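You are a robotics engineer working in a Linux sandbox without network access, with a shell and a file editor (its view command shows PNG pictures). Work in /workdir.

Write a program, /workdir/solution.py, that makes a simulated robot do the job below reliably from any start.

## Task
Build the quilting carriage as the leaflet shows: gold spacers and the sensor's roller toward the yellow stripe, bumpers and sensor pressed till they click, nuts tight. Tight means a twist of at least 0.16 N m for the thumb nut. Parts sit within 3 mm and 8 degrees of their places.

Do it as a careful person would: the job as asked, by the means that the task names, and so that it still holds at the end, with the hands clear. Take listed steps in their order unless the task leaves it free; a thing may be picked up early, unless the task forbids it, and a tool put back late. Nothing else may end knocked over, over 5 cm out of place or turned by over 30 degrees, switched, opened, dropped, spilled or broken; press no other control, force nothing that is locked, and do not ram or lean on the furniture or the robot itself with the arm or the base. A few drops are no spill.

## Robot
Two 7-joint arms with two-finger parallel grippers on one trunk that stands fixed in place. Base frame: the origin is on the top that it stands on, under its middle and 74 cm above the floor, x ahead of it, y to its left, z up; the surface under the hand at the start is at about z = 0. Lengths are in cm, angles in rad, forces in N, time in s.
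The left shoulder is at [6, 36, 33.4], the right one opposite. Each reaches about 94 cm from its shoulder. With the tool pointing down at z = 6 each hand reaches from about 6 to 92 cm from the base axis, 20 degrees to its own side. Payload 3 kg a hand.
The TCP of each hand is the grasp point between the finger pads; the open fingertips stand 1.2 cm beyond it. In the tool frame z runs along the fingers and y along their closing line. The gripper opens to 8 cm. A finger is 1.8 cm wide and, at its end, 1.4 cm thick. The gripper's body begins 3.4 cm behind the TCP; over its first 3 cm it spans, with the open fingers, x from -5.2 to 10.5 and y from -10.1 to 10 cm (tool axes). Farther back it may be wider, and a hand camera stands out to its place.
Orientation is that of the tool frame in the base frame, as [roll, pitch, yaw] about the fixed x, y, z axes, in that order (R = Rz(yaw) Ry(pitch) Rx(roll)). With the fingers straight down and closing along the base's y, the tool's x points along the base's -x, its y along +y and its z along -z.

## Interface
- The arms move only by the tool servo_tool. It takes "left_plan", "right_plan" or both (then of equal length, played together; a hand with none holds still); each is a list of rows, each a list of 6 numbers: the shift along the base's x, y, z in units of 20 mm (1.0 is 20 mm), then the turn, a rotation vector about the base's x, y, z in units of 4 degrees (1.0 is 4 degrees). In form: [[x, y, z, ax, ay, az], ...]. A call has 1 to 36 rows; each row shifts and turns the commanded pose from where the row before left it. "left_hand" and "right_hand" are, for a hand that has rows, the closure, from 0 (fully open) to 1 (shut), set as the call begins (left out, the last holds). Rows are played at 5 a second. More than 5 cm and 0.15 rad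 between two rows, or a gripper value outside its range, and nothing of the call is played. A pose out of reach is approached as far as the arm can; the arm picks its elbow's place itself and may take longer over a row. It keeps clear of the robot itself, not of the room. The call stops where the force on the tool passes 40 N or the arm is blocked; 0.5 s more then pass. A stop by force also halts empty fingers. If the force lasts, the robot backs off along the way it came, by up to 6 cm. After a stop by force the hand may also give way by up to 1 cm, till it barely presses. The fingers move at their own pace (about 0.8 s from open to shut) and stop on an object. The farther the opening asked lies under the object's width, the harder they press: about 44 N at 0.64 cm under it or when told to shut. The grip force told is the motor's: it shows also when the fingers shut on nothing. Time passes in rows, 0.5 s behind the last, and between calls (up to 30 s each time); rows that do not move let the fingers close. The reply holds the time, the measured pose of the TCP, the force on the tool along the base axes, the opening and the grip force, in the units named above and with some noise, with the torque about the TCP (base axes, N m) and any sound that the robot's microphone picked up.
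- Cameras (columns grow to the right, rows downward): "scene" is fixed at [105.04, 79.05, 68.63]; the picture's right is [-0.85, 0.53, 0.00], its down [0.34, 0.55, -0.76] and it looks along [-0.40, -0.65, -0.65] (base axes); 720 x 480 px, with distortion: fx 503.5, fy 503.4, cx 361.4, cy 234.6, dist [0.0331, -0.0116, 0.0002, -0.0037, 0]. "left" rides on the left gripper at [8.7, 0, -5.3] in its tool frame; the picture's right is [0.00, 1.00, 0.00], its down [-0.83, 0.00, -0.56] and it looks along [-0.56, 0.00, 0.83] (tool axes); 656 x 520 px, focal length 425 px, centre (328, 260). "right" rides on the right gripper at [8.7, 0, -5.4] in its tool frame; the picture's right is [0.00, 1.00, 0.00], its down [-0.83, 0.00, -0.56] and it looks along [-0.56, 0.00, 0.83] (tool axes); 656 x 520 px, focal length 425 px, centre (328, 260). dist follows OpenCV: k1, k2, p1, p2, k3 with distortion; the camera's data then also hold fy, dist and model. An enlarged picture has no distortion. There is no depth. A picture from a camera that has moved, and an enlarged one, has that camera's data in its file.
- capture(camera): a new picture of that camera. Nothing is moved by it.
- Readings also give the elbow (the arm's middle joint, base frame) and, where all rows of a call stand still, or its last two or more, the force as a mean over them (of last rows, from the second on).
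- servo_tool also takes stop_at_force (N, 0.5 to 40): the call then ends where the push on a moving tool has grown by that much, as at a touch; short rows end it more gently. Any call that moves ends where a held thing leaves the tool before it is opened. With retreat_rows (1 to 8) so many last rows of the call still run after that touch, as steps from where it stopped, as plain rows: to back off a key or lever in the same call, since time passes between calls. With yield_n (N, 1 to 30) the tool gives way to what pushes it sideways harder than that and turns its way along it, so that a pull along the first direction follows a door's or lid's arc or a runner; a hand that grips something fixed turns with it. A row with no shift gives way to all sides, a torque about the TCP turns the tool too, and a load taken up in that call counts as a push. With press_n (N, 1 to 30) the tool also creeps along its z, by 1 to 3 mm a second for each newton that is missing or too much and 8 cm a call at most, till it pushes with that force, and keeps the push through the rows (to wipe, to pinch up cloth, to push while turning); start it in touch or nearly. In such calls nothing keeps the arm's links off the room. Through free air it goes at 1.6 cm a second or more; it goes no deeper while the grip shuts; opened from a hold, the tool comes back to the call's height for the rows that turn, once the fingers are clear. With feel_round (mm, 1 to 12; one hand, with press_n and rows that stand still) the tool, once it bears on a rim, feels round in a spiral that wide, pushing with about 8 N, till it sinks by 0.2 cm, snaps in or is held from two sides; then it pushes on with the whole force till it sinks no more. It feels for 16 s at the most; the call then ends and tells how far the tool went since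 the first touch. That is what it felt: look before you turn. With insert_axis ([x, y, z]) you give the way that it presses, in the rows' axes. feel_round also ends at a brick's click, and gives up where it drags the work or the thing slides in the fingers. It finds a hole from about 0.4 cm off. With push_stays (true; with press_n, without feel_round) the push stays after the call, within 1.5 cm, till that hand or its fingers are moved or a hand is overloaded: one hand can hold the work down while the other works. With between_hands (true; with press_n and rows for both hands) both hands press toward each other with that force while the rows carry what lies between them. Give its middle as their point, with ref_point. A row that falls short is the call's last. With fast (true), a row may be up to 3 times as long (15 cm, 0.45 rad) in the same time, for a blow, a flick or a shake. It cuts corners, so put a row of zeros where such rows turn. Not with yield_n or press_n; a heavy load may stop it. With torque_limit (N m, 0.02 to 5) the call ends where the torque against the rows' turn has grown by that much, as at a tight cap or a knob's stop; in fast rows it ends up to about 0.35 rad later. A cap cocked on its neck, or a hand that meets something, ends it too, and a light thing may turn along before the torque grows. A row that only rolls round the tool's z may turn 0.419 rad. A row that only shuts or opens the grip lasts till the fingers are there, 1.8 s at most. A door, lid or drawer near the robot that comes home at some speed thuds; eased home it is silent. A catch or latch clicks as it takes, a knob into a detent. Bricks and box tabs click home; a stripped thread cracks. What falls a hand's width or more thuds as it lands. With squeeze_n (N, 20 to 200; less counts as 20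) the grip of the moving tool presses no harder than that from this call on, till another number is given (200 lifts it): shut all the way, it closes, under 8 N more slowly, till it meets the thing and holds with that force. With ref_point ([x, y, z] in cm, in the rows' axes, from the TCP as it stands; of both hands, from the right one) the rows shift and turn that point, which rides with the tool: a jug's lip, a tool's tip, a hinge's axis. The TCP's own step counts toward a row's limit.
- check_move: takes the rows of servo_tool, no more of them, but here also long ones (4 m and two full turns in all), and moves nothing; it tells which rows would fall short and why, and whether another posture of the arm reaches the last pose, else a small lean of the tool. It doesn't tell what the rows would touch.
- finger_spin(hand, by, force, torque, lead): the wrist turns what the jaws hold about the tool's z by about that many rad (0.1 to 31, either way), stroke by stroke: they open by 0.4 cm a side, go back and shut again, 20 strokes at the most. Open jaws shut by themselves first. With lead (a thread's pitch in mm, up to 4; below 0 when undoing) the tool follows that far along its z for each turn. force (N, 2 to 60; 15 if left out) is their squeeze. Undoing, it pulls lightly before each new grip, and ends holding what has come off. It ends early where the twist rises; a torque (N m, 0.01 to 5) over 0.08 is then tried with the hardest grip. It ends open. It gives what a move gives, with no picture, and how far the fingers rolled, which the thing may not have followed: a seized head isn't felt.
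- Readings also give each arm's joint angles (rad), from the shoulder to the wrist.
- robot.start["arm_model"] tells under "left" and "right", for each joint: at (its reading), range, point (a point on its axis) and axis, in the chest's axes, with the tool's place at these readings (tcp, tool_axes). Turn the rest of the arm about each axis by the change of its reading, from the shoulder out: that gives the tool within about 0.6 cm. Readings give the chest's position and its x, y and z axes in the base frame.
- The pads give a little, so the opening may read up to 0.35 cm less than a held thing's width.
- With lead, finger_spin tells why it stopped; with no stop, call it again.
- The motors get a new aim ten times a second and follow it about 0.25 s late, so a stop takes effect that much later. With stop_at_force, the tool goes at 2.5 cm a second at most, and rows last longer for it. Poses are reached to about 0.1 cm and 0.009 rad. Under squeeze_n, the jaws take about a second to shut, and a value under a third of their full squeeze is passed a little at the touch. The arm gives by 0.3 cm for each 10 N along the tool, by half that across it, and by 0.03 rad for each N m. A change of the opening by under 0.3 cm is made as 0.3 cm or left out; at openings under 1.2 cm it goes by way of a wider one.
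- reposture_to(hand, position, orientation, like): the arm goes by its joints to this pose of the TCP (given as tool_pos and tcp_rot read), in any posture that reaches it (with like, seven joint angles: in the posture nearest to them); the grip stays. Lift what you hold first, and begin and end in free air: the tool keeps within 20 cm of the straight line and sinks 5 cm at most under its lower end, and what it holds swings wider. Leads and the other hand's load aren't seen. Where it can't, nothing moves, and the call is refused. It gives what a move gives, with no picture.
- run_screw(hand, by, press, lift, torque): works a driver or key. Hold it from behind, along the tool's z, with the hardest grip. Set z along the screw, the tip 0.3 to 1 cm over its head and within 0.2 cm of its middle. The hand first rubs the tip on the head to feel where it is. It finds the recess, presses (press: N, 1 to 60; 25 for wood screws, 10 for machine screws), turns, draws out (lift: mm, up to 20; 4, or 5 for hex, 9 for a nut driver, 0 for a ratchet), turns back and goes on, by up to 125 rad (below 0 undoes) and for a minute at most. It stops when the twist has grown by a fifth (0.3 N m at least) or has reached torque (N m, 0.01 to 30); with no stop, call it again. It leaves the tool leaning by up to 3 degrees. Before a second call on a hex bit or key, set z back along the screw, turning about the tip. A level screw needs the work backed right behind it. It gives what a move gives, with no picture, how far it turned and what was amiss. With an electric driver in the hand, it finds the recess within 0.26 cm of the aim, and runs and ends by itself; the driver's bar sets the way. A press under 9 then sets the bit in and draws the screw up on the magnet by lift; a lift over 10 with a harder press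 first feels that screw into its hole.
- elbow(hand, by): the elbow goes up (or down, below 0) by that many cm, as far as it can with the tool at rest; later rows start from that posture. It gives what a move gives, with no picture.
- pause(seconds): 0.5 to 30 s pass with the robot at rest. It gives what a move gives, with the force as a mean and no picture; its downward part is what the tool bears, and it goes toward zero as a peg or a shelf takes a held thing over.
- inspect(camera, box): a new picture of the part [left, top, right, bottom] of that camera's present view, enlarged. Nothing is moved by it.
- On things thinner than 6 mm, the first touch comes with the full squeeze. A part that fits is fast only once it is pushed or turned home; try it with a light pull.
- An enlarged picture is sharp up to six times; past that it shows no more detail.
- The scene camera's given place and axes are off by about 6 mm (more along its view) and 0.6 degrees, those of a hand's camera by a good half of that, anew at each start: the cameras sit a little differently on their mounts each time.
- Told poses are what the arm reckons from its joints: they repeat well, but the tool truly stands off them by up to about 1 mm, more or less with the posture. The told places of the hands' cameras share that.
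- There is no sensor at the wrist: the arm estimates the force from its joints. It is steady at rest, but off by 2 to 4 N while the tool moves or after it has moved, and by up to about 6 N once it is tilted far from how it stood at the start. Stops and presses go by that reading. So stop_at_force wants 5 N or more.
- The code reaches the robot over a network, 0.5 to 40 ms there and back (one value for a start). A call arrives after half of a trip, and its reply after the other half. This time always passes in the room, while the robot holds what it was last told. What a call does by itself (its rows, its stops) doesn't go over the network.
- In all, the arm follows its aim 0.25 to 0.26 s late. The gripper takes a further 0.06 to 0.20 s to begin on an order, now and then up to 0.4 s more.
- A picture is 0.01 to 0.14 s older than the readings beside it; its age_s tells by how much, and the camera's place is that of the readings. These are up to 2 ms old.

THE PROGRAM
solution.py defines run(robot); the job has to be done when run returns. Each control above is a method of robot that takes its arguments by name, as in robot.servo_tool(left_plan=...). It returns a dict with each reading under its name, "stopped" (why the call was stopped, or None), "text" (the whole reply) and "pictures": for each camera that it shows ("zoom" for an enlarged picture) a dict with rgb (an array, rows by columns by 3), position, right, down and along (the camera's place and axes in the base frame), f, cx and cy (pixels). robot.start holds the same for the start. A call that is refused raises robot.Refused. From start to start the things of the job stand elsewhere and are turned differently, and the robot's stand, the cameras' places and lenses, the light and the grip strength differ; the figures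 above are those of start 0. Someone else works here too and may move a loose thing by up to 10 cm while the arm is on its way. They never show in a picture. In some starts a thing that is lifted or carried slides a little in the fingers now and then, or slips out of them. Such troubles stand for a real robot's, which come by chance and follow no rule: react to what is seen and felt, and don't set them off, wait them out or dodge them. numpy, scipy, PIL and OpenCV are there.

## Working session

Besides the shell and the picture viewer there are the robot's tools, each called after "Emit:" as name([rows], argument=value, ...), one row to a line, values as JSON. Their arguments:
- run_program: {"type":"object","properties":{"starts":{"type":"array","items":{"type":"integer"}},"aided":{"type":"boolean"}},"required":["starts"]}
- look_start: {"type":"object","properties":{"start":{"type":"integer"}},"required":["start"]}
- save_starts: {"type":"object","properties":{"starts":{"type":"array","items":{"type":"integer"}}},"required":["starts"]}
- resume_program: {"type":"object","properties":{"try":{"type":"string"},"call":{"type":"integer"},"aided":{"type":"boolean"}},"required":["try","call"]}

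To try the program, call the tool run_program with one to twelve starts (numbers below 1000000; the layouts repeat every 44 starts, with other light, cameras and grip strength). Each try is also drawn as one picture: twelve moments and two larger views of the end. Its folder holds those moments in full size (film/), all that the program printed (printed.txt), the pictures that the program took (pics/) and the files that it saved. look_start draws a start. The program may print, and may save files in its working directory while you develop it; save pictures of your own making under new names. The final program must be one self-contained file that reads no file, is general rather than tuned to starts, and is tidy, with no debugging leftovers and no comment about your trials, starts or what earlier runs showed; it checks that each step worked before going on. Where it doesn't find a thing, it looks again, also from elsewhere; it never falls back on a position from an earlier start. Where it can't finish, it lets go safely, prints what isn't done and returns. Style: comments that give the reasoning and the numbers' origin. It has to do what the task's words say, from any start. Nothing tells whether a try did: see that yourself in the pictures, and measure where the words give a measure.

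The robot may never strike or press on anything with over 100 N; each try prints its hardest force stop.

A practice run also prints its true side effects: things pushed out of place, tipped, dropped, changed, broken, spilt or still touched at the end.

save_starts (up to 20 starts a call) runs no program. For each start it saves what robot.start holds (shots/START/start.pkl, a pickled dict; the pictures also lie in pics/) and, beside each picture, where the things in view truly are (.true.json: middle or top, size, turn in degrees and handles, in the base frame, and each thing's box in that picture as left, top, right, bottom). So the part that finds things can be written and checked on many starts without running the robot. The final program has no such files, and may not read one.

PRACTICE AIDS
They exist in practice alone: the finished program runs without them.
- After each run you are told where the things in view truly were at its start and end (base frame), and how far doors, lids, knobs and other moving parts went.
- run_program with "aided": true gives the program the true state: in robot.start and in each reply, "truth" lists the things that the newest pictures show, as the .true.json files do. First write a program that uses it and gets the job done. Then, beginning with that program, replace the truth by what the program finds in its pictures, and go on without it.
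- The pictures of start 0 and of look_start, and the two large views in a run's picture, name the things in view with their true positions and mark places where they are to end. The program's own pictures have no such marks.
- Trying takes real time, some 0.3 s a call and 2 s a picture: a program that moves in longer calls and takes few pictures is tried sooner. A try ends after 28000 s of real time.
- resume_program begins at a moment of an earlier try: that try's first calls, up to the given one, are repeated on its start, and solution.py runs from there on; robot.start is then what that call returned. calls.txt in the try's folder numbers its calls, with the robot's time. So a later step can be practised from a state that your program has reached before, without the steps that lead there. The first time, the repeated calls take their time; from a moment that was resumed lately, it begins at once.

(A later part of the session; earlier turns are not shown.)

```bash
cd /workdir && cat src/e_arm.py src/f_world.py
```

```text
# ---------------------------------------------------------------- the arms

CAMERA_AT = np.array([8.7, 0, -5.3])         # the hand camera in the tool frame
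CAMERA_LOOKS = np.array([-0.562, 0, 0.827])
TIP = 1.3                                    # the fingertips touch down this far beyond the TCP
FULL_GAP = 8.0


class Trouble(Exception):
    """A step went wrong in a way that looking again and trying anew may mend."""


class Missing(Trouble):
    """A thing is not where it was believed to be."""


class Stance:
    """A tool pose with the closing line level.

    At yaw 0 the camera is on the robot's side of the hand and looks ahead. `lean` tips the hand
    about the closing line; above 0 it lifts the camera.
    """

    def __init__(self, p, yaw, lean=0.0):
        self.p, self.yaw, self.lean = np.array(p, float), float(yaw), float(lean)
        self.R = turn_z(yaw) @ spin([0, np.radians(lean), 0]) @ np.diag([-1.0, 1, -1])

    @property
    def pose(self):
        return Pose(self.p, self.R)

    def shifted(self, by):
        return Stance(self.p + by, self.yaw, self.lean)

    def at_height(self, z):
        return Stance([self.p[0], self.p[1], z], self.yaw, self.lean)

    def toward(self, other, share):
        return Stance(self.p + share * (other.p - self.p), self.yaw + share * (other.yaw - self.yaw),
                      self.lean + share * (other.lean - self.lean))

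    @staticmethod
    def placing(in_tool, point, yaw, lean=0.0):
        """The stance that brings a point of the tool frame to a point of the world."""
        return Stance(point - Stance(point, yaw, lean).R @ in_tool, yaw, lean)


def steps_along(stances, shift=3.0, turn=7.0):
    """Cuts a path into steps; the defaults stay under a row's limits of 5 cm and 0.15 rad."""
    steps = []
    for a, b in zip(stances, stances[1:]):
        need = max(np.linalg.norm(b.p - a.p) / shift, np.hypot(b.yaw - a.yaw, b.lean - a.lean) / turn)
        n = int(np.ceil(need - 1e-6))
        steps += [a.toward(b, (k + 1) / n) for k in range(n)]
    return steps


def rows_through(poses):
    """servo_tool rows (20 mm and 4 degrees a unit) from each pose to the next."""
    return [[*map(float, (b.p - a.p) / 2), *map(float, Rotation.from_matrix(b.R @ a.R.T).as_rotvec(degrees=True) / 4)]
            for a, b in zip(poses, poses[1:])]


class Arm:
    def __init__(self, robot, side):
        self.robot, self.side = robot, side
        self.sign = 1 if side == "left" else -1
        self.shoulder = np.array(robot.start["chest position"]) + robot.start["arm_model"][side]["point"][0]
        self.correction = Pose()     # from the camera's told pose to its true one
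        self.bias = np.zeros(3)      # from the told position to the true one
        self.read(robot.start)
        self.aim = self.stance = None    # where the next rows start from, and the stance last asked for
        self.take_stock()
        self.wide = robot.start["pictures"].get(side) or robot.capture(camera=side)["pictures"][side]
        self.mount = self.pose.inverse() @ View(self.wide).told
        self.mat = None              # the mat's colour in this camera, for close pictures that show none of it
        self.opening = self.gap
        self.parked = self.holding = False
        self.sounds = ""             # heard since this was last cleared

    def read(self, reply):
        self.reply = reply
        turned = Rotation.from_euler("xyz", reply[self.side + "_tcp_rot"]).as_matrix()
        self.pose = Pose(reply[self.side + "_tool_pos"] + self.bias, turned)
        self.gap = reply[self.side + "_finger_gap"]
        self.force = np.array(reply[self.side + "_ft_force"])
        self.twist = reply[self.side + "_moment"][2]
        self.joints, self.elbow = reply[self.side + "_joint angles"], reply[self.side + "_elbow"]

    def middle_yaw(self, p):
        """The yaw in the middle of the last joint's range: 45 degrees inward of the arm."""
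        return bearing(p - self.shoulder) - 45 * self.sign

    def unwound(self, p, yaw):
        """The same yaw, as the last joint gets there."""
        return self.middle_yaw(p) + wrap(yaw - self.middle_yaw(p))

    def wrist(self, stance):
        """The wrist's centre: 20.7 cm up the tool and 8.8 cm off its axis (arm_model), toward the shoulder."""
        z = stance.R[:, 2]
        on_axis = stance.p - 20.7 * z
        back = self.shoulder - on_axis
        return on_axis + 8.8 * unit(back - (back @ z) * z)

    def links(self, stance):
        """Points from the wrist to the elbow (the fifth) and up the upper arm; the links are 39.3 and 32.7 cm long."""
        wrist = self.wrist(stance)
        span = np.linalg.norm(self.shoulder - wrist)
        back = (self.shoulder - wrist) / span
        cosine = np.clip((39.3 ** 2 + span ** 2 - 32.7 ** 2) / (2 * 39.3 * span), -1, 1)
        elbow = wrist + 39.3 * (cosine * back + np.sqrt(1 - cosine ** 2) * unit(UP - back[2] * back))
        return np.vstack([np.linspace(wrist, elbow, 5), np.linspace(elbow, self.shoulder, 5)[1:-1]])

    @property
    def sag(self):
        """How far the elbow is under the top of its circle, where `links` takes it to be."""
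        return self.links(self.stance)[4, 2] - self.elbow[2]

    def lift_elbow(self):
        self.read(self.robot.elbow(hand=self.side, by=float(self.sag)))
        self.aim = self.pose
        log("ELBOW", self.side, self.sag, self.joints)

    def unwind(self):
        """Goes to the same pose with the third and fifth joints at 0, which puts the elbow on top."""
        out = np.radians(bearing(self.pose.p - self.shoulder))
        like = [-self.sign * out, 0.1, 0, 2.0, 0, 1.1, self.sign * (np.radians(self.stance.yaw) - out)]
        try:
            self.read(self.robot.reposture_to(hand=self.side, position=self.reply[self.side + "_tool_pos"],
                                              orientation=self.reply[self.side + "_tcp_rot"], like=[float(q) for q in like]))
        except self.robot.Refused as refusal:
            print(f"the {self.side} arm keeps its posture: {refusal}")
        self.take_stock()
        log("UNWIND", self.side, self.sag, self.joints, self.reply["time_s"])

    def slack(self, stance):
        """How far (cm) a stance is from the ends of the arm's reach; 10 degrees of the last joint count as 1 cm."""
        stretch = np.linalg.norm(self.wrist(stance) - self.shoulder)    # the links fold from 20 to 71.9 cm
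        twist = stance.yaw - self.middle_yaw(stance.p)                  # the joint turns 164 degrees either way
        return min(71.0 - stretch, stretch - 21.0, (152 - abs(twist)) / 10)

    def can_follow(self, stances):
        """Asks the robot whether the arm gets through these stances from where it is."""
        steps = steps_along([self.stance] + stances, shift=15, turn=45)
        if not steps:
            return True
        try:
            reply = self.robot.check_move(**{self.side + "_plan": rows_through([self.aim] + [s.pose for s in steps])})
        except self.robot.Refused:
            return False
        return "would fall short" not in reply["text"]

    def play(self, poses, opening=None, **options):
        """One servo_tool call through these poses."""
        if opening is not None:
            self.opening, self.holding = opening, False
            options[self.side + "_hand"] = float(np.clip(1 - opening / FULL_GAP, 0, 1))
        self.parked = False
        rows = rows_through([self.aim] + poses)
        self.read(self.robot.servo_tool(**{self.side + "_plan": rows}, **options))
        self.aim = poses[-1]
        self.sounds += str(self.reply.get("heard", ""))
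        log("  ", self.side[0], len(rows), {k: v for k, v in options.items() if "hand" not in k} or "", self.pose.p.round(2), "miss", (self.pose.p - self.aim.p).round(2), "gap", self.gap, "q3", round(self.joints[2], 1), "sag", round(self.links(Stance(self.pose.p, bearing(self.pose.R[:, 1]) - 90, np.degrees(np.arcsin(-self.pose.axis @ heading(bearing(self.pose.R[:, 1]) - 90)))))[4, 2] - self.elbow[2]), (self.reply["stopped"] or "")[:75], self.reply.get("heard", ""))
        if self.holding and (self.gap < 0.8 or "left the tool" in (self.reply["stopped"] or "")):    # no part is that thin
            self.holding = False
            self.take_stock()
            raise Missing("a part slipped out of the fingers")

    def take_stock(self):
        """Takes the measured pose for the commanded one, after a call that ended where the robot chose."""
        yaw = bearing(self.pose.R[:, 1]) - 90
        lean = np.degrees(np.arcsin(-self.pose.axis @ heading(yaw)))
        self.aim, self.stance = self.pose, Stance(self.pose.p, self.unwound(self.pose.p, yaw), lean)

    def move(self, stances, opening=None, shift=3.0, turn=7.0):
        """Goes through free air. Rows are relative, so each move starts from the measured pose."""
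        steps, second_try = steps_along([self.stance] + stances, shift, turn) + stances[-1:], False
        while steps:
            batch, steps = steps[:36], steps[36:]
            self.play([s.pose for s in batch], opening)
            short = np.linalg.norm(self.pose.p - self.aim.p)
            self.aim, self.stance = self.pose, batch[-1]
            if self.reply["stopped"] or short > 0.5:
                self.take_stock()
                if self.reply["stopped"] or second_try or short > 2.5:
                    raise Trouble(f"the {self.side} arm fell short: {self.reply['stopped'] or 'out of reach'}")
                steps, second_try = steps_along([self.stance, batch[-1]], shift, turn) + steps, True

    def approach(self, goal, heights):
        """Comes down over a stance in stages.

        The joints stick by about 1 mm, on the side that they came from. While they keep turning
        the same way that lag stays the same, and each stage takes out what the last one left.
        """
        for height in heights:
            self.move([goal.shifted(height * UP)], shift=1.2)

    def feel(self, goal, force=6.0, step=0.4):
        """Goes straight to a stance but stops at a touch; short steps touch gently. Tells whether it touched."""
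        start = self.stance
        steps = steps_along([start, goal], max(step, np.linalg.norm(goal.p - start.p) / 35))
        self.play([s.pose for s in steps] + [goal.pose], stop_at_force=force)
        self.stance = goal
        if self.reply["stopped"]:
            self.take_stock()
            self.stance = Stance(self.pose.p, goal.yaw, goal.lean)
        return bool(self.reply["stopped"])

    def set_fingers(self, opening):
        """A row that only works the fingers lasts till they are there."""
        self.play([self.aim], opening)

    def roll(self, yaw):
        """Turns the hand about its own axis, for which a row may take 0.419 rad, and rests for a steady reading."""
        goal = Stance(self.stance.p, yaw)
        poses = [Pose(self.aim.p, turn_z(s.yaw - self.stance.yaw) @ self.aim.R) for s in steps_along([self.stance, goal], turn=22)]
        self.play(poses + (poses[-1:] or [self.aim]) * 3)
        self.stance = goal
        if self.reply["stopped"]:
            self.take_stock()
            raise Trouble(f"the {self.side} hand could not turn: {self.reply['stopped']}")

    def look(self, point=None, half=None):
        """A picture; with a point, enlarged to `half` cm round it."""
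        if point is None:
            picture = self.robot.capture(camera=self.side)["pictures"][self.side]
        else:
            wide = self.wide
            size = np.array(wide["rgb"].shape[1::-1], float)
            c = (self.pose @ self.mount).local(point)
            middle = np.array([wide["cx"], wide["cy"]]) + wide["f"] * c[:2] / c[2]
            box = size * np.clip(2 * half * wide["f"] / c[2] / size[1], 1 / 6, 0.95)    # sharp up to six times
            corner = np.clip(middle - box / 2, 0, size - box)
            picture = self.robot.inspect(camera=self.side, box=[int(v) for v in (*corner, *(corner + box))])["pictures"]["zoom"]
        return View({**picture, "position": picture["position"] + self.bias}, self.correction, self.pose, self.gap,
                    None if point is None else self.mat)


# ---------------------------------------------------------------- what is on the table

def box_points(x, y, z, step):
    """Points on a box's faces, no more than `step` apart."""
    axes = [np.linspace(a, b, int(np.ceil((b - a) / step)) + 1) for a, b in (x, y, z)]
    grid = np.stack(np.meshgrid(*axes, indexing="ij"), -1).reshape(-1, 3)
    return grid[((grid == grid.min(0)) | (grid == grid.max(0))).any(1)]


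# A finger is 1.8 cm wide, 1.4 cm thick at the end and thicker farther back.
FINGER = np.vstack([box_points((-0.9, 0.9), (0, 1.4), (-1.0, TIP - 0.03), 0.6),
                    box_points((-1.1, 1.1), (0.7, 2.6), (-3.4, -1.6), 1.1)])


def finger_points(gap):
    """Both fingers in the tool frame."""
    finger = FINGER + [0, gap / 2, 0]
    return np.vstack([finger, finger * [1, -1, 1]])


# The hand's underside, found by leaning it and lowering it till it touched: body, back, camera, wrist.
HAND_POINTS = np.vstack([box_points((-3.2, 3.2), (-10.2, 10.2), (-3.4, -3.4), 1.3),
                         box_points((-5.3, -5.3), (-10.2, 10.2), (-9, -4.4), 1.6),
                         box_points((3.2, 3.2), (-10.2, 10.2), (-9, -5), 2.1),
                         box_points((4.6, 9.8), (-4, 4), (-5.0, -5.0), 1.35),
                         box_points((10.6, 10.6), (-4, 4), (-9, -6), 1.6),
                         np.c_[regular(5.6, 12), np.full(12, -12)], np.c_[regular(5.6, 12), np.full(12, -18)]])
LINK_RADII = np.array([6.5, 6.5, 7, 8, 9, 8, 7.5, 7])    # round Arm.links; the elbow is the thickest

# The leaflet is an A3 sheet that leans back at 60 degrees; its frame lies in the middle of its lower edge.
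LEAFLET_HALF, LEAFLET_TOP, LEAFLET_DEPTH, LEAFLET_FOOT = 21.0, 26.0, 15.0, 19.0
LEAFLET_FACE = np.array([np.sin(np.pi / 3), 0, np.cos(np.pi / 3)])


class Slab:
    """A board or the plate."""

    def __init__(self, pose, half, top):
        self.pose, self.half, self.top = pose, np.array(half), top

    def outside(self, points):
        """How far points lie outside its outline; below 0 inside."""
        over = np.abs((np.asarray(points)[..., :2] - self.pose.p[:2]) @ self.pose.R[:2, :2]) - self.half
        return np.linalg.norm(np.maximum(over, 0), axis=-1) + np.minimum(over.max(-1), 0)


class Part:
    """A loose part: first only a spot of its colour, later a measured pose."""

    def __init__(self, kind, pose, score=1.0, doubtful=False, located=False):
        self.kind, self.pose, self.score = kind, pose, score
        self.doubtful, self.located = doubtful, located

    @property
    def level(self):
        return self.located and self.pose.tilt < 4

    def posts(self):
        """Upright cylinders (x, y, radius, top) that cover it."""
        kind, pose = self.kind, self.pose
        if not self.located:
            return [[*pose.p[:2], kind.radius + 0.3, pose.p[2] + kind.above + 0.6]]
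        hull = pose(kind.shape.hull)
        if kind is SENSOR:
            return [[*pose(at)[:2], r, hull[:, 2].max()] for at, r in (([0, -1, 0], 1.9), ([0, 1, 0], 1.9), ([2.6, 0, 0], 1.1))]
        return [[*pose.p[:2], np.linalg.norm(hull[:, :2] - pose.p[:2], axis=1).max(), hull[:, 2].max()]]


class World:
    def __init__(self, plate):
        self.plate = Slab(plate, PLATE_HALF, PLATE_TOP)
        self.boards = []                            # the holder board and the tray
        self.leaflet = plate @ Pose([-15, 0, 0])    # nearer than it can stand, till it has been seen
        self.parts = []                             # loose ones
        self.fitted = []                            # those on the plate
        self.bumps = []                             # posts for unknown things that the fingers have met
        self.chart = self.bare = self.cloth = None  # maps of the open mat and of the quilt

    @property
    def slabs(self):
        return self.boards + [self.plate]

    def on_plate(self, xy, z):
        return self.plate.pose([*xy, z])

    def move_plate(self, pose):
        for part in self.fitted:
            part.pose = pose @ self.plate.pose.inverse() @ part.pose
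        self.plate.pose = pose

    def floors_near(self, point, reach, kind):
        """The levels that the lowest point of a part within `reach` of a point may rest on."""
        outside = [(slab.outside(point), slab.top) for slab in self.slabs]
        levels = {top for distance, top in outside if distance < reach}
        if all(distance > -reach for distance, _ in outside):
            levels.add(0.0)
        if kind is WASHER and any(flat_distance(point, peg) < reach for peg in self.pegs()):
            levels.add(PEG_TOP)
        for at in STUDS:
            stud = self.on_plate(at, 0)
            if flat_distance(point, stud) < reach:    # on what is stacked there, or as a nut on the stud's tip
                levels |= {max([PLATE_TOP] + [part.pose.p[2] + part.kind.above for part in self.fitted if flat_distance(part.pose.p, stud) < 1])}
                levels |= {STUD_TOP - NUT_START} if kind is NUT else set()
        if kind.shoulder < kind.below:    # its stem or pegs may stand in holes
            levels |= {top + kind.shoulder - kind.below for top in levels if top >= PLATE_TOP}
        return sorted(levels)

    def pegs(self):
        return [self.boards[0].pose([*at, PEG_TOP]) for at in PEGS] if self.boards else []

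    def posts(self, ignore=()):
        studs = [[*self.on_plate(at, 0)[:2], 0.45, STUD_TOP] for at in STUDS]
        pegs = [[*peg[:2], 0.65, PEG_TOP + 0.3] for peg in self.pegs() if all(flat_distance(peg, part.pose.p) > 1 for part in ignore)]
        parts = [part for part in self.parts + self.fitted if part not in ignore and not part.doubtful]
        return np.array(studs + pegs + self.bumps + [post for part in parts for post in part.posts()])

    def leaflet_room(self, points):
        q = self.leaflet.local(points)
        return np.maximum.reduce([q @ LEAFLET_FACE, np.abs(q[..., 1]) - LEAFLET_HALF,
                                  q[..., 2] - LEAFLET_TOP, -LEAFLET_FOOT - q[..., 0]])

    def room(self, points, posts, side=0.15):
        """The least room that points (..., n, 3) have over or beside the things on the table.

        Things count as solid down to the table, so room here means room all the way up too.
        `side` is the doubt about where their sides are.
        """
        z = points[..., 2]
        room = self.leaflet_room(points) - 0.8
        for slab in self.slabs:
            room = np.minimum(room, np.maximum(slab.outside(points) - side, z - slab.top))
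        low, high = points.reshape(-1, 3).min(0), points.reshape(-1, 3).max(0)
        for x, y, r, top in posts:
            if top > low[2] - 2 and low[0] - r - 2 < x < high[0] + r + 2 and low[1] - r - 2 < y < high[1] + r + 2:
                beside = np.hypot(points[..., 0] - x, points[..., 1] - y) - r - side
                room = np.minimum(room, np.maximum(beside, z - top - 0.1))
        return room.min(-1)

    def hand_room(self, arm, stance, posts):
        """The room round the hand's body, the camera and the arm."""
        hand, links = stance.pose(HAND_POINTS), arm.links(stance)
        if self.cloth is not None:
            cells = np.clip(self.chart.cell(hand), 0, np.array(self.cloth.shape) - 1)
            hand[:, 2] -= 1.0 * self.cloth[cells[:, 0], cells[:, 1]]    # the quilt is under 1 cm thick
        return min(self.room(hand, posts, side=0.7), hand[:, 2].min(),
                   (self.leaflet_room(links) - LINK_RADII).min(), links[0, 2] - LINK_RADII[0] - 3)

    def route(self, arm, goal, carried=()):
        """Stances that take the hand to a goal: up, across and down, as low as is clear. None if there are none."""
        start, posts = arm.stance, self.posts(ignore=carried)
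        fingers = np.vstack([finger_points(arm.gap), box_points((-2.4, 2.4), (-2.4, 2.4), (0, 2.3), 1.2)[:None if carried else 0]])

        def margin(stance):
            """The room beyond what travel wants: 1 cm round the hand and 0.5 cm round the fingers."""
            return min(arm.slack(stance) + 0.3, self.hand_room(arm, stance, posts) - min(1.0, stance.p[2] / 10),
                       self.room(stance.pose(fingers), posts) - 0.5)

        # At 9 cm a held part clears the finished stacks, which are 5.8 cm high.
        near = flat_distance(start.p, goal.p) < 3 and np.hypot(goal.yaw - start.yaw, goal.lean - start.lean) < 25
        for height in (0, 9, 14, 20, 28, 36)[0 if near else 1:]:
            a, b = start.at_height(max(start.p[2], height)), goal.at_height(max(goal.p[2], height))
            if arm.slack(b) < -0.3:
                break
            # Beside the leaflet the ends of the way are tight at any height; the rest need not be roomier than they.
            needed = max(-0.9, min(0, margin(a) - 0.05, margin(b) - 0.05)) if height > 9 else 0
            middle = a.toward(b, 0.5)
            out, ahead = unit((middle.p - arm.shoulder) * [1, 1, 0]), 10 * self.leaflet.R[:, 0]
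            for way in ([], [middle.shifted(14 * out)], [middle.shifted(-8 * out)],
                        [a.shifted(ahead)], [b.shifted(ahead)], [a.shifted(ahead), b.shifted(ahead)]):
                path = [a] + way + [b]
                if all(margin(step) > needed for step in steps_along(path, 2.5, 15)[:-1]) and arm.can_follow(path + [goal]):
                    return path + [goal]
        return None
```

```bash
cd /workdir && cat src/g_survey.py src/h_locate.py src/k_build.py
```

```text
# ---------------------------------------------------------------- finding things in wide pictures

def table_chart(world, per_cm):
    """A chart of the working area, which reaches about 27 cm ahead of the plate and 58 cm to its sides."""
    corners = world.plate.pose(np.c_[rectangle(-32, 28, -60, 58), np.zeros(4)])
    return Chart(corners.min(0), corners.max(0), per_cm)


def find_board(views, world, shape, half, top, side):
    """The wooden board on one side (+1 or -1) of the plate."""
    chart = table_chart(world, 2)
    maps = material_maps(views, chart, top, ("wood", "mat"))
    patches = [((-half[0], half[0], -half[1], half[1]), "wood", 1)]
    patches += surround(*half, 1.5, "wood", -0.7) + surround(*half, 1.5, "mat", 0.3)
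    allowed = side * world.plate.pose.local(chart.points(0))[..., 1] > PLATE_HALF[1]
    score, pose = find_pattern(chart, maps, patches, world.plate.pose.yaw + np.arange(-44, 45, 2), allowed)
    if score < 0.6:
        raise Trouble("a parts board is not to be seen")
    pose = fit_pose(views, shape, pose, (1, 1, 0.01, 0.01, 0.01, 3), reaches=(0.6, 0.5, 0.4, 0.3, 0.2, 0.15, 0.1))
    return Slab(pose, half, top)


def find_leaflet(views, world):
    """The leaflet's lower edge: paper behind it, and mat before it and at both ends."""
    chart = table_chart(world, 2)
    maps = material_maps(views, chart, 0, ("pale", "ground"))
    h = LEAFLET_HALF
    patches = [((-1.2, 0, -h, h), "pale", 1), ((-1.2, 0, -h, h), "ground", -1), ((0, 1.2, -h, h), "ground", 1),
               ((-1.2, 0, h, h + 3), "ground", 0.15), ((-1.2, 0, -h - 3, -h), "ground", 0.15)]
    behind = world.plate.pose.local(chart.points(0))
    allowed = (behind[..., 0] < -PLATE_HALF[0]) & (np.abs(behind[..., 1]) < 20)
    score, pose = find_pattern(chart, maps, patches, world.plate.pose.yaw + np.arange(-30, 30.1), allowed)
    log("leaflet", round(score, 2), pose.p, round(pose.yaw, 1))
    return pose if score > 1.0 else world.leaflet


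def disc(per_cm, outer, inner=-1.0):
    """An averaging kernel over a disc or a ring."""
    n = int(outer * per_cm) + 1
    r = np.hypot(*np.mgrid[-n:n + 1, -n:n + 1]) / per_cm
    kernel = ((r <= outer) & (r > inner)).astype(np.float32)
    return kernel / kernel.sum()


def find_spots(views, world):
    """For each colour, the places where a patch of it has a part's size: (score, point), the best first."""
    chart = table_chart(world, 5)
    radii = {"azure": 1.6, "crimson": 0.95, "gold": 1.0, "steel": 0.95, "white": 2.3, "purple": 1.2}
    levels, scores = (0.7, 1.4, 2.1), {colour: [] for colour in radii}

    def mean(image, *ring):
        return cv2.filter2D(image, -1, disc(chart.per_cm, *ring), borderType=cv2.BORDER_CONSTANT)

    known = [part.pose(part.kind.shape.hull * 1.15) for part in world.fitted]
    known += [world.on_plate(at, 0) + box_points((-0.6, 0.6), (-0.6, 0.6), (3.7, STUD_TOP + 0.1), 2) for at in STUDS]
    for view in views:
        view.masked = view.silhouette(known)
    on_plate = world.plate.outside(chart.xy) < 0.1
    free = world.leaflet_room(chart.points(0)) > 0.3
    for z in levels:
        maps = material_maps(views, chart, z, (*radii, "ground"))
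        for colour, r in radii.items():
            own = maps[colour] * free
            ground = mean(np.maximum(maps["ground"], on_plate), r + 1.6, r + 0.6)
            score = mean(own, r) - 1.5 * mean(own, r + 1.2, r + 0.5)
            scores[colour].append(score * np.clip(ground / 0.5, 0, 1) * free)
    spots = {}
    for colour, r in radii.items():
        stack = np.array(scores[colour])
        best = stack.max(0)
        peaks = (best >= cv2.dilate(best, (disc(chart.per_cm, 1.5 * r) > 0).astype(np.uint8))) & (best > 0.1)
        found = sorted(((best[i, j], chart.point((i, j), levels[stack[:, i, j].argmax()])) for i, j in np.argwhere(peaks)),
                       key=lambda spot: -spot[0])
        spots[colour] = [spot for k, spot in enumerate(found) if all(flat_distance(spot[1], p) > r for _, p in found[:k])]
    return spots


def find_parts(views, world):
    """The loose parts: of each kind as many as are not yet fitted, and a few doubtful ones to fall back on."""
    spots, parts = find_spots(views, world), []
    for kind in KINDS:
        own = spots[kind.colour]
        if kind.colour == "steel":
            # Steel on a peg is a washer. Elsewhere it may be either kind, unless it is the rim of a wheel.
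            wheels = [point for score, point in spots["white"] if score > 0.6]
            pegged = [min(flat_distance(point, peg) for peg in world.pegs()) < 1.2 for _, point in own]
            own = [(score * (1 if on_peg == (kind is WASHER) else 0.5), point) for (score, point), on_peg in zip(own, pegged)
                   if (kind is WASHER or not on_peg) and all(flat_distance(point, wheel) > 2.6 for wheel in wheels)]
            own.sort(key=lambda spot: -spot[0])
        wanted = kind.count - sum(part.kind is kind for part in world.fitted)
        for rank, (score, point) in enumerate(own[:wanted + 2] if wanted else []):
            parts.append(Part(kind, Pose(point), score, doubtful=rank >= wanted))
    return parts


def bare_mat(views, chart):
    """How far each place of a chart is from the mat's end, or from where it was not seen. Parts are bridged over."""
    mat = (cv2.blur(material_maps(views, chart, 0, ("mat",))["mat"], (3, 3)) > 0.5).astype(np.uint8)
    mat = cv2.morphologyEx(np.pad(mat, 10), cv2.MORPH_CLOSE, (disc(chart.per_cm, 3.5) > 0).astype(np.uint8))
    return cv2.distanceTransform(mat, cv2.DIST_L2, 3)[10:-10, 10:-10] / chart.per_cm


def cloth_map(views, chart):
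    """Where the quilt lies: yellow that is far wider than a spacer or the stripe."""
    yellow = (material_maps(views, chart, 0, ("yellow",))["yellow"] > 0.5).astype(np.uint8)
    kernel = (disc(chart.per_cm, 2.5) > 0).astype(np.uint8)
    return cv2.dilate(cv2.erode(yellow, kernel), kernel, iterations=2)
# ---------------------------------------------------------------- locating a part in close pictures

class EdgeSearch:
    """Slides outlines over a picture, to get within the 3 mm from which `fit_pose` finds its way."""

    SCALE = 16    # px to the cm; attitudes 15 degrees apart move an edge by up to 2 px at this scale

    def __init__(self, view, near, reach):
        self.view, self.zoom, self.span = view, self.SCALE / view.scale(near), int(reach * self.SCALE)
        small = cv2.resize(view.smooth, None, fx=self.zoom, fy=self.zoom, interpolation=cv2.INTER_AREA)
        small = cv2.GaussianBlur(small, (0, 0), 0.5)
        dx, dy = (cv2.Sobel(small, -1, k, 1 - k) / 8 / (small.mean(2, keepdims=True) + 20) for k in (1, 0))
        xx, xy, yy = (dx * dx).sum(2), (dx * dy).sum(2), (dy * dy).sum(2)
        strength, direction = np.clip((np.sqrt(xx + yy) - 0.03) / 0.12, 0, 1), np.arctan2(2 * xy, xx - yy) / 2
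        # The edges are sorted into eight directions. What lies far outside the picture falls on the empty margin.
        self.margin = 2 * self.span + 1
        self.channels = [np.pad(cv2.GaussianBlur(strength * np.cos(direction - k * np.pi / 8) ** 8, (0, 0), 0.7), self.margin)
                         for k in range(8)]

    def slide(self, shape, pose):
        """The best level shift of a pose: (score, pose)."""
        view, span, size = self.view, self.span, 2 * self.span + 1
        edges = shape.outline(pose.local(view.camera.p), every=2)
        uv = view.project(pose(edges[:, :3]))
        along = view.project(pose(edges[:, :3] + 0.01 * edges[:, 3:6])) - uv
        bins = np.round(np.arctan2(-along[:, 0], along[:, 1]) / np.pi * 8).astype(int) % 8
        cells = np.round((uv + 0.5) * self.zoom - 0.5).astype(int) + self.margin - span
        cells = np.clip(cells, 0, np.array(self.channels[0].shape[::-1]) - size)
        score = sum(w * self.channels[k][v:v + size, u:u + size] for (u, v), k, w in zip(cells, bins, edges[:, 6]))
        shift = (np.array(np.unravel_index(score.argmax(), score.shape))[::-1] - span) / self.zoom
        return score.max() / edges[:, 6].sum(), Pose(view.on_level(view.project(pose.p) + shift, pose.p[2]), pose.R)


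def best_fit(view, shape, starts, play, **options):
    """The best of the fits from several starting poses: (support, pose)."""
    fits = [fit_pose([view], shape, start, play, **options) for start in starts]
    return max(((edge_support([view], shape, fit), fit) for fit in fits), key=lambda item: item[0])


def search(view, kind, near, floor, reach):
    """For each tilt of the kind, the poses near a point whose outlines match the picture best."""
    edges, found = EdgeSearch(view, near, reach), []
    for tilt, R in kind.attitudes():
        score, pose = edges.slide(kind.shape, Pose(view.on_level(view.project(near), floor + kind.shape.lowest(R)), R))
        found.append((score, tilt, pose))
    found.sort(key=lambda item: -item[0])
    best = []
    for score, tilt, pose in found:
        rivals = [other for t, other in best if t == tilt]
        if score > 0.6 * found[0][0] and len(rivals) < 2 and all(angle_between(pose.axis, o.axis) > 25 for o in rivals):
            best.append((tilt, pose))
    return [pose for _, pose in best[:6]] + [pose for tilt, pose in best[6:] if tilt == 0]


def coverage(views, shape, pose):
    """How well the silhouette covers what is not mat, wood or plate, and leaves ground round it: -1 to 1."""
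    scores = []
    for view in views:
        if view.ground is None:
            colours = Colours(view.smooth, view.mat)
            view.ground = colours.ground | colours.black
        ground, mask = view.ground, view.silhouette([pose(corners) for corners in shape.corners])
        rim = (cv2.distanceTransform(1 - mask, cv2.DIST_L2, 3) < 0.3 * view.scale(pose.p)) & (mask == 0)
        if rim.any() and mask.any():
            scores.append(ground[rim].mean() - ground[mask > 0].mean())
    return np.mean(scores) if scores else 0.0


def refine(views, kind, pose, floor):
    """Fits a rough pose that rests on a floor, level if it nearly is. Gives (score, pose)."""
    view = views[-1]
    pose = Pose(view.on_level(view.project(pose.p), floor + kind.shape.lowest(pose.R)), pose.R)
    level = min(pose.tilt, 180 - pose.tilt) < 0.5
    pose = fit_pose(views, kind.shape, pose, (0.3, 0.3, 0.3, *([0.01 if level else 10] * 2), 10), floor)
    # Most parts lie level, so that attitude gets the benefit of the doubt.
    return edge_support(views, kind.shape, pose) + 0.5 * coverage(views, kind.shape, pose) + 0.04 * level, pose


def locate(views, kind, near, world, reach=1.6, earlier=None):
    """The best pose of a part near a point: (score, pose). The last view is searched, all are fitted."""
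    floors = world.floors_near(near, reach + kind.radius, kind)
    middle = min(floors, key=lambda floor: abs(floor + kind.below - near[2]))
    poses = search(views[-1], kind, near, middle, reach) + ([] if earlier is None else [earlier])
    fits = [refine(views, kind, pose, floor) for pose in poses for floor in world.floors_near(pose.p, kind.radius, kind)]
    score, pose = max(fits, key=lambda fit: fit[0])
    if kind.two_sided and pose.tilt > 90:
        pose = pose @ Pose(R=np.diag([1.0, -1, -1]))
    return score, pose
# ---------------------------------------------------------------- getting about and looking round

def fit_plate(view, shape, guess, loosely=False):
    """The plate's pose from one wide picture, or None; `loosely` while the camera's own pose is in doubt."""
    play = (1, 1, 0.6, 1, 1, 2) if loosely else (1, 1, 0.05, 0.05, 0.05, 2)
    edges = EdgeSearch(view, guess.p, 2.0)
    starts = [edges.slide(shape, rough @ Pose(z * UP, turn_z(turn))) for rough in (guess, spot_plate([view])) if rough is not None
              for z in ((-0.6, 0, 0.6) if loosely else (0,)) for turn in (-3, -1.5, 0, 1.5, 3)]
    starts = [pose for _, pose in sorted(starts, key=lambda item: -item[0])[:5]]
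    support, pose = best_fit(view, shape, starts, play, reaches=(0.4, 0.4, 0.3, 0.3, 0.2, 0.15, 0.1, 0.08))
    log("plate", round(support, 2), pose.p, round(pose.yaw, 2))
    return pose if support > (0.65 if loosely else 0.5) else None


def solve_mount(sightings):
    """The camera's correction and the plate's pose that make (told camera, plate, doubt) sightings agree."""
    def plate(x):
        return Pose(x[6:9], spin([x[10], x[11], 0]) @ turn_z(x[9]))

    def misses(x):
        out = [x[:3] / 0.35, x[3:6] / 0.006, x[8:9] / 0.1, x[10:] / 0.003]    # the stated play of mounts and arms
        for told, seen, doubt in sightings:
            miss = plate(x).inverse() @ told @ Pose(x[:3], spin(x[3:6])) @ told.inverse() @ seen
            out += [miss.p / doubt, Rotation.from_matrix(miss.R).as_rotvec() / 0.002]
        return np.concatenate(out)

    x = least_squares(misses, np.r_[np.zeros(6), sightings[0][1].p, sightings[0][1].yaw, 0, 0], x_scale="jac").x
    x = least_squares(misses, x, x_scale="jac", loss="soft_l1").x
    log("calib", x.round(3), np.abs(misses(x)[9:]).max().round(2), len(sightings))
    if np.abs(misses(x)[9:]).max() > 10:
        raise Trouble("the plate did not stay put while a camera was calibrated")
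    return Pose(x[:3], spin(x[3:6])), Pose(x[6:9], turn_z(x[9]))


class Rig:
    """The two arms at the table. One works at a time while the other waits at its side."""

    def __init__(self, robot):
        self.robot = robot
        self.arms = [Arm(robot, "left"), Arm(robot, "right")]
        self.world = None
        self.grip = None    # on what is being carried
        self.tours = 0
        self.failures = []    # the places where fetching a part went wrong

    def park(self, arm):
        if not arm.parked:
            aside = Stance(arm.shoulder * [1, 1, 0] + [33, 22 * arm.sign, 34], 20 * arm.sign)
            arm.move(self.world.route(arm, aside) or [arm.stance.at_height(36), aside])
            if abs(arm.joints[2]) > 0.4:
                arm.unwind()
            arm.parked = True

    def go(self, arm, goal, opening=None):
        """Takes a hand to a stance, if there is a way there."""
        for other in self.arms:
            if other is not arm:
                self.park(other)
        path = self.world.route(arm, goal, [self.grip.part] if self.grip else [])
        if path is not None:
            arm.move(path, opening)
            if arm.sag > 4:
                arm.lift_elbow()
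        return path is not None

    def face(self, point, distance, leans=(10, 25, -10, 45, -25), unlike=()):
        """Aims a hand camera at a point, with the least moving and from another side than the views `unlike`."""
        for arm in self.arms:
            # Long travel winds up the third joint, and that swings the elbow down toward the leaflet.
            if abs(arm.joints[2]) > 1.0:
                self.park(arm)
        options, posts = [], self.world.posts()
        for arm, yaw, (rank, lean) in itertools.product(self.arms, range(0, 360, 20), enumerate(leans)):
            # The fingers hide the picture's foot, so the point is put a little above its middle.
            stance = Stance.placing(CAMERA_AT + distance * (CAMERA_LOOKS + [0.1, 0, 0.07]), point, yaw, lean)
            stance.yaw = arm.unwound(stance.p, yaw)
            eye = stance.pose(CAMERA_AT)
            if arm.slack(stance) > 0.5 and all(angle_between(eye - point, view.camera.p - point) > 18 for view in unlike) \
                    and self.world.hand_room(arm, stance, posts) > 1.5:
                cost = abs(stance.yaw - arm.stance.yaw) / 6 + flat_distance(stance.p, arm.stance.p) / 3 + 20 * rank
                options.append((cost + 12 * arm.parked + 4 * max(0, 4 - arm.slack(stance)), len(options), arm, stance))
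        refusals = dict.fromkeys(self.arms, 0)
        for _, _, arm, stance in sorted(options):
            if refusals[arm] < 4 and self.go(arm, stance):
                return arm
            refusals[arm] += 1
        raise Trouble("no hand camera gets a view of the place")

    def find_plate(self):
        """Finds the plate in the start's pictures, else in new ones from higher up."""
        plate = spot_plate([View(picture) for picture in self.robot.start["pictures"].values()])
        for out in (0, 10, -8):
            if plate is not None:
                break
            views = [View(self.robot.capture(camera="scene")["pictures"]["scene"])]
            for arm in self.arms:
                arm.move([arm.stance.at_height(38), Stance([42 + out, 8 + 24 * arm.sign, 42], -20 * arm.sign, 10)])
                views.append(arm.look())
            plate = spot_plate(views)
        if plate is None:
            raise Trouble("the carriage plate is not to be seen")
        self.world = World(plate)

    def check_plate(self):
        """Measures the plate anew, for it is not fixed."""
        world, views = self.world, []
        shape = plate_shape([(*world.plate.pose.local([x, y, 0])[:2], r, top) for part in world.fitted for x, y, r, top in part.posts()])
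        for distance in (28, 28, 38):
            views.append(self.face(world.on_plate((0, 0), 2), distance, unlike=views).look())
            pose = fit_plate(views[-1], shape, world.plate.pose)
            if pose is not None:
                return world.move_plate(Pose(pose.p * [1, 1, 0], turn_z(pose.yaw)))
        raise Trouble("the carriage plate is not to be seen")

    def calibrate(self, arm):
        """Finds how the camera truly sits on the hand.

        The hand turns over the plate about its own axis. That moves the last joint alone, so the
        arm's errors stay the same; two leaning views, in which they do not, tell the camera's height.
        """
        over, views, sightings = self.world.on_plate((0, 0), 17), [], []
        for turn, lean in ((-130, 0), (-45, 0), (45, 0), (130, 0), (130, 22), (130, -18)):
            stance = Stance(over, arm.middle_yaw(over) - turn * arm.sign, lean)
            if self.go(arm, stance.shifted(0.3 * lean * heading(stance.yaw))):
                views.append(arm.look())
                pose = fit_plate(views[-1], plate_shape(), sightings[-1][1] if sightings else self.world.plate.pose, loosely=True)
                if pose is not None:
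                    sightings.append((views[-1].told, pose, 0.06 if lean else 0.015))
        if len(sightings) < 4:
            raise Trouble(f"too few views of the plate to calibrate the {arm.side} camera")
        arm.correction, plate = solve_mount(sightings)
        arm.mat = np.median([view.mat for view in views], 0)
        # The plate lies on z = 0, so the height found for it is the arm's own error.
        arm.bias = arm.bias - plate.p[2] * UP
        arm.read(arm.reply)
        arm.take_stock()
        self.world.plate.pose = Pose(plate.p * [1, 1, 0], plate.R)

    def tour(self):
        """Pictures of the whole working area, about 13 px to the cm; each tour looks from other places."""
        views, offset = [], ((0, 0), (3, 8), (-4, -7))[self.tours % 3]
        self.tours += 1
        for k, y in enumerate((42, 15, -12, -39)):
            for x in ((-11, 10) if k % 2 else (10, -11)):
                try:
                    point = self.world.on_plate(np.add((x, y), offset), 0)
                    views.append(self.face(point, 33, leans=(22, 8, -10, 40, -25)).look())
                except Trouble as trouble:
                    print(f"one place was left out of the tour: {trouble}")
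        return views

    def survey(self):
        """Looks over the table and lists what is on it."""
        world, views = self.world, self.tour()
        world.boards = [find_board(views, world, HOLDER, HOLDER_HALF, HOLDER_TOP, 1),
                        find_board(views, world, TRAY, TRAY_HALF, TRAY_TOP, -1)]
        world.leaflet = find_leaflet(views, world)
        world.chart = table_chart(world, 2)
        world.bare, world.cloth = bare_mat(views, world.chart), cloth_map(views, world.chart)
        world.parts, world.bumps = find_parts(views, world), []
        log("survey", [(part.kind.name[:4], round(float(part.score), 2), part.pose.p[:2].round().tolist()) for part in world.parts if part.score > 0.3])
```

```bash
cd /workdir && cat src/i_plan.py
```

```text
# ---------------------------------------------------------------- planning grips and places

LEANS = (-33, -25, -15, 0, 15, 30, 42, 51)    # beyond these the camera or the hand's back meets the table
OVER_FLOOR = 0.16          # under the fingertips; the arm's height is good to about 1 mm
DEEPEST = 1.0              # a part's middle may lie this far beyond the TCP and still be on the pads
FLAT_DEPTH = TIP + 0.05    # a washer that lies flat is planned for from here; the fingertips then feel for the floor
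SETTLES = 20               # let go within this of level, a part falls level; the first to topple is a nut, at about 35
# How far beyond the TCP a level part is held: the fingertips must clear what it is to be seated on.
DEPTHS = {SENSOR: 0.62, BUMPER: 0.58, GOLD: 0.86, ROUND: 0.86, WHEEL: 0.66, WASHER: 0.9, NUT: 0.6}
STEM_TIP = np.array([0, 0, -BUMPER.below])


class Grip:
    """A way to hold a part: the stance, the opening to come down with, and the part's pose in the tool frame.

    A rough grip is not square to the part, which turns as the fingers close. It serves to get a part into the open.
    """

    def __init__(self, arm, part, stance, width, opening, room, rough):
        self.arm, self.part, self.stance = arm, part, stance
        self.width, self.opening, self.room, self.rough = width, opening, room, rough
        self.origin = part.pose
        self.held = stance.pose.inverse() @ part.pose

    def pitch(self, lean=0.0):
        """How far the part's axis tips toward the heading when the hand leans by `lean`."""
        axis = Stance(UP, 0, lean).R @ self.held.axis
        pitch = np.degrees(np.arctan2(axis[0], axis[2]))
        return wrap(2 * pitch) / 2 if self.part.kind.two_sided else pitch

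    def tilt(self, lean=0.0):
        tilt = Pose(R=Stance(UP, 0, lean).R @ self.held.R).tilt
        return min(tilt, 180 - tilt) if self.part.kind.two_sided else tilt


class Landing:
    """Where a held part is to be let go: the stance, the part's pose once it has settled, and perhaps a hole."""

    def __init__(self, stance, rest, hole=None):
        self.stance, self.rest, self.hole = stance, rest, hole


class Slot:
    """A place for a part: its seat on the plate, and the stud's tip or the holes by which it is sighted."""

    def __init__(self, kind, at, seat):
        self.kind, self.at, self.seat = kind, at, seat
        self.on_stud = kind not in (SENSOR, BUMPER)
        self.entry = STUD_TOP if self.on_stud else PLATE_TOP
        self.mark = STUD if self.on_stud else holes_shape(0.34, SENSOR_HOLES) if kind is SENSOR else holes_shape(0.44)

    def pose(self, world):
        return world.plate.pose @ Pose([*self.at, self.seat + self.kind.shoulder])

    def __str__(self):
        return f"{self.kind.name} at ({self.at[0]:g}, {self.at[1]:g}) on the plate"


def leaflet_order():
    """The leaflet's steps. Each seat is the top of the part below: 1.2, 1.6 and 0.3 cm thick."""
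    slots = [Slot(SENSOR, (0, 0), PLATE_TOP)] + [Slot(BUMPER, at, PLATE_TOP) for at in BUMPER_HOLES]
    slots += [Slot(GOLD if at[0] > 0 else ROUND, at, PLATE_TOP) for at in STUDS]
    return slots + [Slot(kind, at, seat) for kind, seat in ((WHEEL, 2.2), (WASHER, 3.8), (NUT, 4.15)) for at in STUDS]


def stance_room(world, arm, stance, gaps, posts):
    """The least room round the fingers (at each gap) and the hand; below 0 if the stance won't do."""
    if arm.slack(stance) < 0.3:
        return -1.0
    fingers = stance.pose(np.vstack([finger_points(gap) for gap in gaps]))
    room = world.room(fingers, posts, side=0.1)
    return room if room < 0 else min(room, world.hand_room(arm, stance, posts) - 0.15)


def tip_drop(lean):
    """How far the lowest corner of a finger lies under the TCP."""
    return TIP * np.cos(np.radians(lean)) + 0.9 * abs(np.sin(np.radians(lean)))


def square_lines(part):
    """(yaw, width, point between the pads) for each line along which the fingers close squarely on a part."""
    kind, pose = part.kind, part.pose
    if kind is SENSOR:    # by its ends, or by its faces if it stands on an end
        side, width = (pose.R[:, 1], kind.width) if abs(pose.R[2, 1]) < 0.5 else (pose.axis, 1.7)
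        return [(bearing(side) + turn, width, pose.p) for turn in (-90, 90)]
    if min(pose.tilt, 180 - pose.tilt) < 5:
        return [(pose.yaw + turn, kind.width, pose.p) for turn in range(0, 360, kind.period or 15)]
    yaw = bearing(pose.axis)
    # A bumper is taken high on its head, so that leaning fingers clear the board when it is stood up.
    lines = [(yaw + turn, 2 * kind.radius, pose(0.4 * UP * (kind is BUMPER))) for turn in (0, 180)]
    if abs(pose.tilt - 90) < 10:    # on its side, it can also be taken by its ends
        lines += [(yaw + turn, kind.above + kind.below, pose((kind.above - kind.below) / 2 * UP)) for turn in (90, -90)]
    return lines


def rough_lines(part):
    """The same for any direction, and also a little off the part's middle."""
    lines = []
    for yaw, aside in itertools.product(range(0, 360, 15), (0, -0.4, 0.4)):
        across = (part.kind.shape.hull @ part.pose.R.T) @ heading(yaw + 90)
        middle = part.pose.p + (across.max() + across.min()) / 2 * heading(yaw + 90) + aside * heading(yaw)
        lines.append((yaw, np.ptp(across), middle))
    return lines


def grips(world, part, arms, leans=LEANS, rough=False):
    """All grips on a part that leave room round the hand, each as deep as the things round it allow."""
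    kind, posts, found = part.kind, world.posts(ignore=[part]), []
    for arm, (yaw, width, middle), lean in itertools.product(arms, (rough_lines if rough else square_lines)(part), leans):
        # A leaning finger reaches lowest with one corner, so the part is taken toward that corner.
        aside = -0.55 * np.clip(lean / 20, -1, 1)
        for depth in sorted({DEPTHS[kind], 0.75, 0.88, DEEPEST}) + [FLAT_DEPTH] * (kind is WASHER and lean == 0):
            stance = Stance.placing(np.array([aside, 0, depth]), middle, yaw, lean)
            stance.yaw = arm.unwound(stance.p, yaw)
            if depth < DEPTHS[kind] or stance.p[2] - tip_drop(lean) < OVER_FLOOR - 0.03:
                continue
            rooms = [(stance_room(world, arm, stance, (width, width + play), posts), width + play) for play in (1.2, 0.6)]
            room, opening = rooms[0] if rooms[0][0] > min(0.15, rooms[1][0] - 0.01) else rooms[1]
            if room > 0.1:
                found.append(Grip(arm, part, stance, width, opening, room, rough))
                break
    return found


def finger_room(world, grip):
    """How far (cm, up to 1.5) the open fingers stay from other parts and from studs."""
    fingers = grip.stance.pose(finger_points(grip.opening))
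    posts = world.posts(ignore=[grip.part])
    beside = np.hypot(fingers[:, None, 0] - posts[:, 0], fingers[:, None, 1] - posts[:, 1]) - posts[:, 2]
    return min(1.5, np.maximum(beside, fingers[:, None, 2] - posts[:, 3]).min())


def effort(arm, stance):
    """A small cost for far turning, for changing arms and for the ends of the reach."""
    slack = arm.slack(stance)
    return abs(stance.yaw - arm.stance.yaw) / 400 + 0.2 * arm.parked + 0.3 * max(0, 2.5 - slack) + 0.04 * max(0, 8 - slack)


def lean_cost(lean):
    return (lean / (33 if lean < 0 else 51)) ** 4


def grip_cost(world, grip):
    """Deep, upright and central grips with room to spare are the best."""
    return effort(grip.arm, grip.stance) + lean_cost(grip.stance.lean) + 3 * (grip.held.p[2] - DEPTHS[grip.part.kind]) \
        - 0.5 * finger_room(world, grip) - 2 * min(grip.room, 0.15) + 0.4 * (grip.opening - grip.width < 1) \
        + grip.rough * (abs(grip.held.p[0]) + grip.width / 2)


def stances_over(world, grip, point, leans, yaws, in_part=(0, 0, 0)):
    """(stance, room) for each way to bring a point of the held part to a point of the world."""
    posts, arm, found = world.posts(ignore=[grip.part]), grip.arm, []
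    for yaw, lean in itertools.product(yaws, leans):
        stance = Stance.placing(grip.held(in_part), point, yaw, lean)
        stance.yaw = arm.unwound(stance.p, yaw)
        found.append((stance, stance_room(world, arm, stance, (grip.width + 0.9,), posts)))
    return [(stance, room) for stance, room in found if room > 0.08]


def release_height(grip, slot):
    """The TCP's height for letting go. The fingertips stop 1.5 mm over the seat, so a washer falls the last of the way."""
    return max(slot.seat + slot.kind.shoulder + grip.held.p[2] + 0.03, slot.seat + TIP + 0.15)


def mounting_stance(world, grip, slot):
    """The best stance for seating a held part, or None."""
    arm, seated = grip.arm, slot.pose(world)
    if slot.kind is SENSOR:
        yaws = [seated.yaw - Pose(R=Stance(UP, 0).R @ grip.held.R).yaw]
    else:
        yaws = grip.stance.yaw + np.arange(0, 360, 15)
    # Tried a little high, since the fingers do come close to the plate and to the parts below.
    raised = release_height(grip, slot) + 0.2 - (seated.p[2] + grip.held.p[2])
    options = [(stance, room) for stance, room in stances_over(world, grip, seated.p + raised * UP, (0,), yaws)
               if arm.slack(stance.at_height(10)) > 0.3]

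    def cost(option):
        stance, room = option
        twist = stance.yaw - arm.middle_yaw(stance.p)
        # A nut is to get a long first stroke, clockwise.
        return abs(stance.yaw - grip.stance.yaw) / 400 - min(room, 0.4) + (abs(twist - 70) / 100 if slot.kind is NUT else abs(twist) / 600)

    return min(options, key=cost)[0] if options else None


def mounting_plans(world, part, slot, arms):
    """Grips from straight above by which a level part goes onto the plate; they have no landing."""
    point = slot.pose(world).p
    arms = [arm for arm in arms if arm.slack(Stance(point + UP, arm.middle_yaw(point))) > 0]
    if part.level:
        for grip in sorted(grips(world, part, arms, (0,)), key=lambda grip: grip_cost(world, grip)):
            if (grip.held.p[2] < DEPTHS[part.kind] + 0.2 or part.kind is WASHER) and mounting_stance(world, grip, slot):
                yield grip, None


def hole_landing(world, grip):
    """Stands a held bumper in a spare hole of the holder board. The stem's play lets it right itself from 20 degrees."""
    options = []
    for at in HOLDER_HOLES:
        hole = world.boards[0].pose([*at, HOLDER_TOP])
        others = world.posts(ignore=[grip.part])
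        if (np.hypot(*(others[:, :2] - hole[:2]).T) - others[:, 2]).min() < 1.5:
            continue
        leans = [lean for lean in range(-38, 40, 4) if grip.tilt(lean) < 16]
        for stance, room in stances_over(world, grip, hole - 0.4 * UP, leans, range(0, 360, 15), STEM_TIP):
            cost = grip.tilt(stance.lean) / 15 - 2 * min(room, 0.6) + effort(grip.arm, stance)
            options.append((cost, len(options), Landing(stance, Pose(hole + BUMPER.shoulder * UP), hole)))
    return min(options)[2] if options else None


def standing_plans(world, part, arms):
    """Ways to stand a lying bumper up: taken with the hand leaning far one way, put in with it leaning the other."""
    leans = [lean for lean in (51, 46, 41, 30, 15) if part.pose.tilt - lean < 52]
    steep = [grip for grip in grips(world, part, arms, leans) if grip.tilt(-38) < 16 or grip.tilt(0) < 40]
    for grip in sorted(steep, key=lambda grip: grip.tilt(-33) / 15 - 2 * min(grip.room, 0.3) + effort(grip.arm, grip.stance)):
        landing = hole_landing(world, grip)
        if landing:
            yield grip, landing


def free_spots(world, part, arm):
    """Flat, bare places on the mat or the tray within an arm's reach: the roomiest and handiest first, 5 cm apart."""
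    points = world.chart.points(0)[::4, ::4].reshape(-1, 3)
    on_tray = -world.boards[1].outside(points)
    on_mat = np.minimum.reduce([world.bare[::4, ::4].ravel() - 2] + [slab.outside(points) for slab in world.slabs])
    points[on_tray > 0, 2] = TRAY_TOP
    posts = world.posts(ignore=[part])
    others = (np.hypot(points[:, None, 0] - posts[:, 0], points[:, None, 1] - posts[:, 1]) - posts[:, 2]).min(1)
    radius = np.minimum.reduce([np.maximum(on_tray, on_mat), others, world.leaflet_room(points) - 4])
    merit = np.minimum(radius, 6.5) - 0.05 * flat_distance(points.T, world.plate.pose.p) - 0.02 * flat_distance(points.T, part.pose.p)
    spots = []
    for k in np.argsort(-merit):
        point = points[k]
        if radius[k] > part.kind.radius + 2 and all(flat_distance(point, other) > 5 for other in spots + [part.pose.p]) \
                and arm.slack(Stance(point + 5 * UP, arm.middle_yaw(point))) > 2:
            spots.append(point)
    return spots[:14]


def flat_landings(world, grip, lean):
    """Ways to lay a held part in a free place with the hand at a lean."""
    kind, arm = grip.part.kind, grip.arm
    R = Stance(UP, 0, lean).R
    height = max(kind.shape.lowest(R @ grip.held.R) + 0.05, tip_drop(lean) + OVER_FLOOR + (R @ grip.held.p)[2])
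    for point in free_spots(world, grip.part, arm):
        options = stances_over(world, grip, point + height * UP, (lean,), range(0, 360, 30))
        options.sort(key=lambda option: abs(option[0].yaw - grip.stance.yaw) / 400 - 3 * min(option[1], 0.3))
        # Once a round part lies level its yaw is of no account.
        for stance, _ in options[:1 if grip.tilt(lean) < SETTLES and not kind.period else None]:
            rest = stance.R @ grip.held.R
            if grip.tilt(lean) < SETTLES:
                rest = turn_z(Pose(R=rest).yaw)
            if arm.slack(stance.shifted(5 * UP)) > 0.5:
                yield Landing(stance, Pose(point + kind.shape.lowest(rest) * UP, rest))


def relaying_plans(world, part, arms, suits, rough=False):
    """Ways to lay a part in a free place, turned toward level as far as two leans of the hand allow."""
    options = []
    for grip in grips(world, part, arms, (-25, 0, 20, 40) if rough else LEANS, rough):
        cost = grip_cost(world, grip)
        for lean in [grip.stance.lean] + ([] if rough else list(range(-34, 52, 5))):
            left = grip.tilt(lean)
            # A bumper does not stand without a hole, so it is laid on its side.
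            unrest = abs(left - 90) / 15 if part.kind is BUMPER else left / 15 if left < SETTLES else 6 + left / 30
            options.append((cost + lean_cost(lean) + unrest, len(options), grip, lean))
    tried = set()
    for _, _, grip, lean in sorted(options):
        way = (grip.arm.side, round(lean / 15), round(grip.stance.yaw / 90) if part.level else round(grip.pitch(lean) / 30))
        if way not in tried and len(tried) < 12:
            tried.add(way)
            for landing in itertools.islice(flat_landings(world, grip, lean), 60):
                if rough or suits(landing.rest):
                    yield grip, landing
                    break


def plans(world, part, slot, arms):
    """(grip, landing) pairs that bring a part nearer to its slot, the best first. No slot: just out of the way."""
    def next_plans():
        if part.level:
            return mounting_plans(world, part, slot, arms)
        return standing_plans(world, part, arms if part.kind is BUMPER else [])

    def suits(rest):
        """Whether the next step could be made from there, with room to spare."""
        actual, part.pose = part.pose, rest
        try:
            return not (part.level or part.kind is BUMPER) or any(grip.room > 0.15 for grip, _ in itertools.islice(next_plans(), 3))
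        finally:
            part.pose = actual

    if slot is not None:
        yield from next_plans()
        yield from relaying_plans(world, part, arms, suits)
    yield from relaying_plans(world, part, arms, lambda rest: True)
    yield from relaying_plans(world, part, arms, None, rough=True)
```

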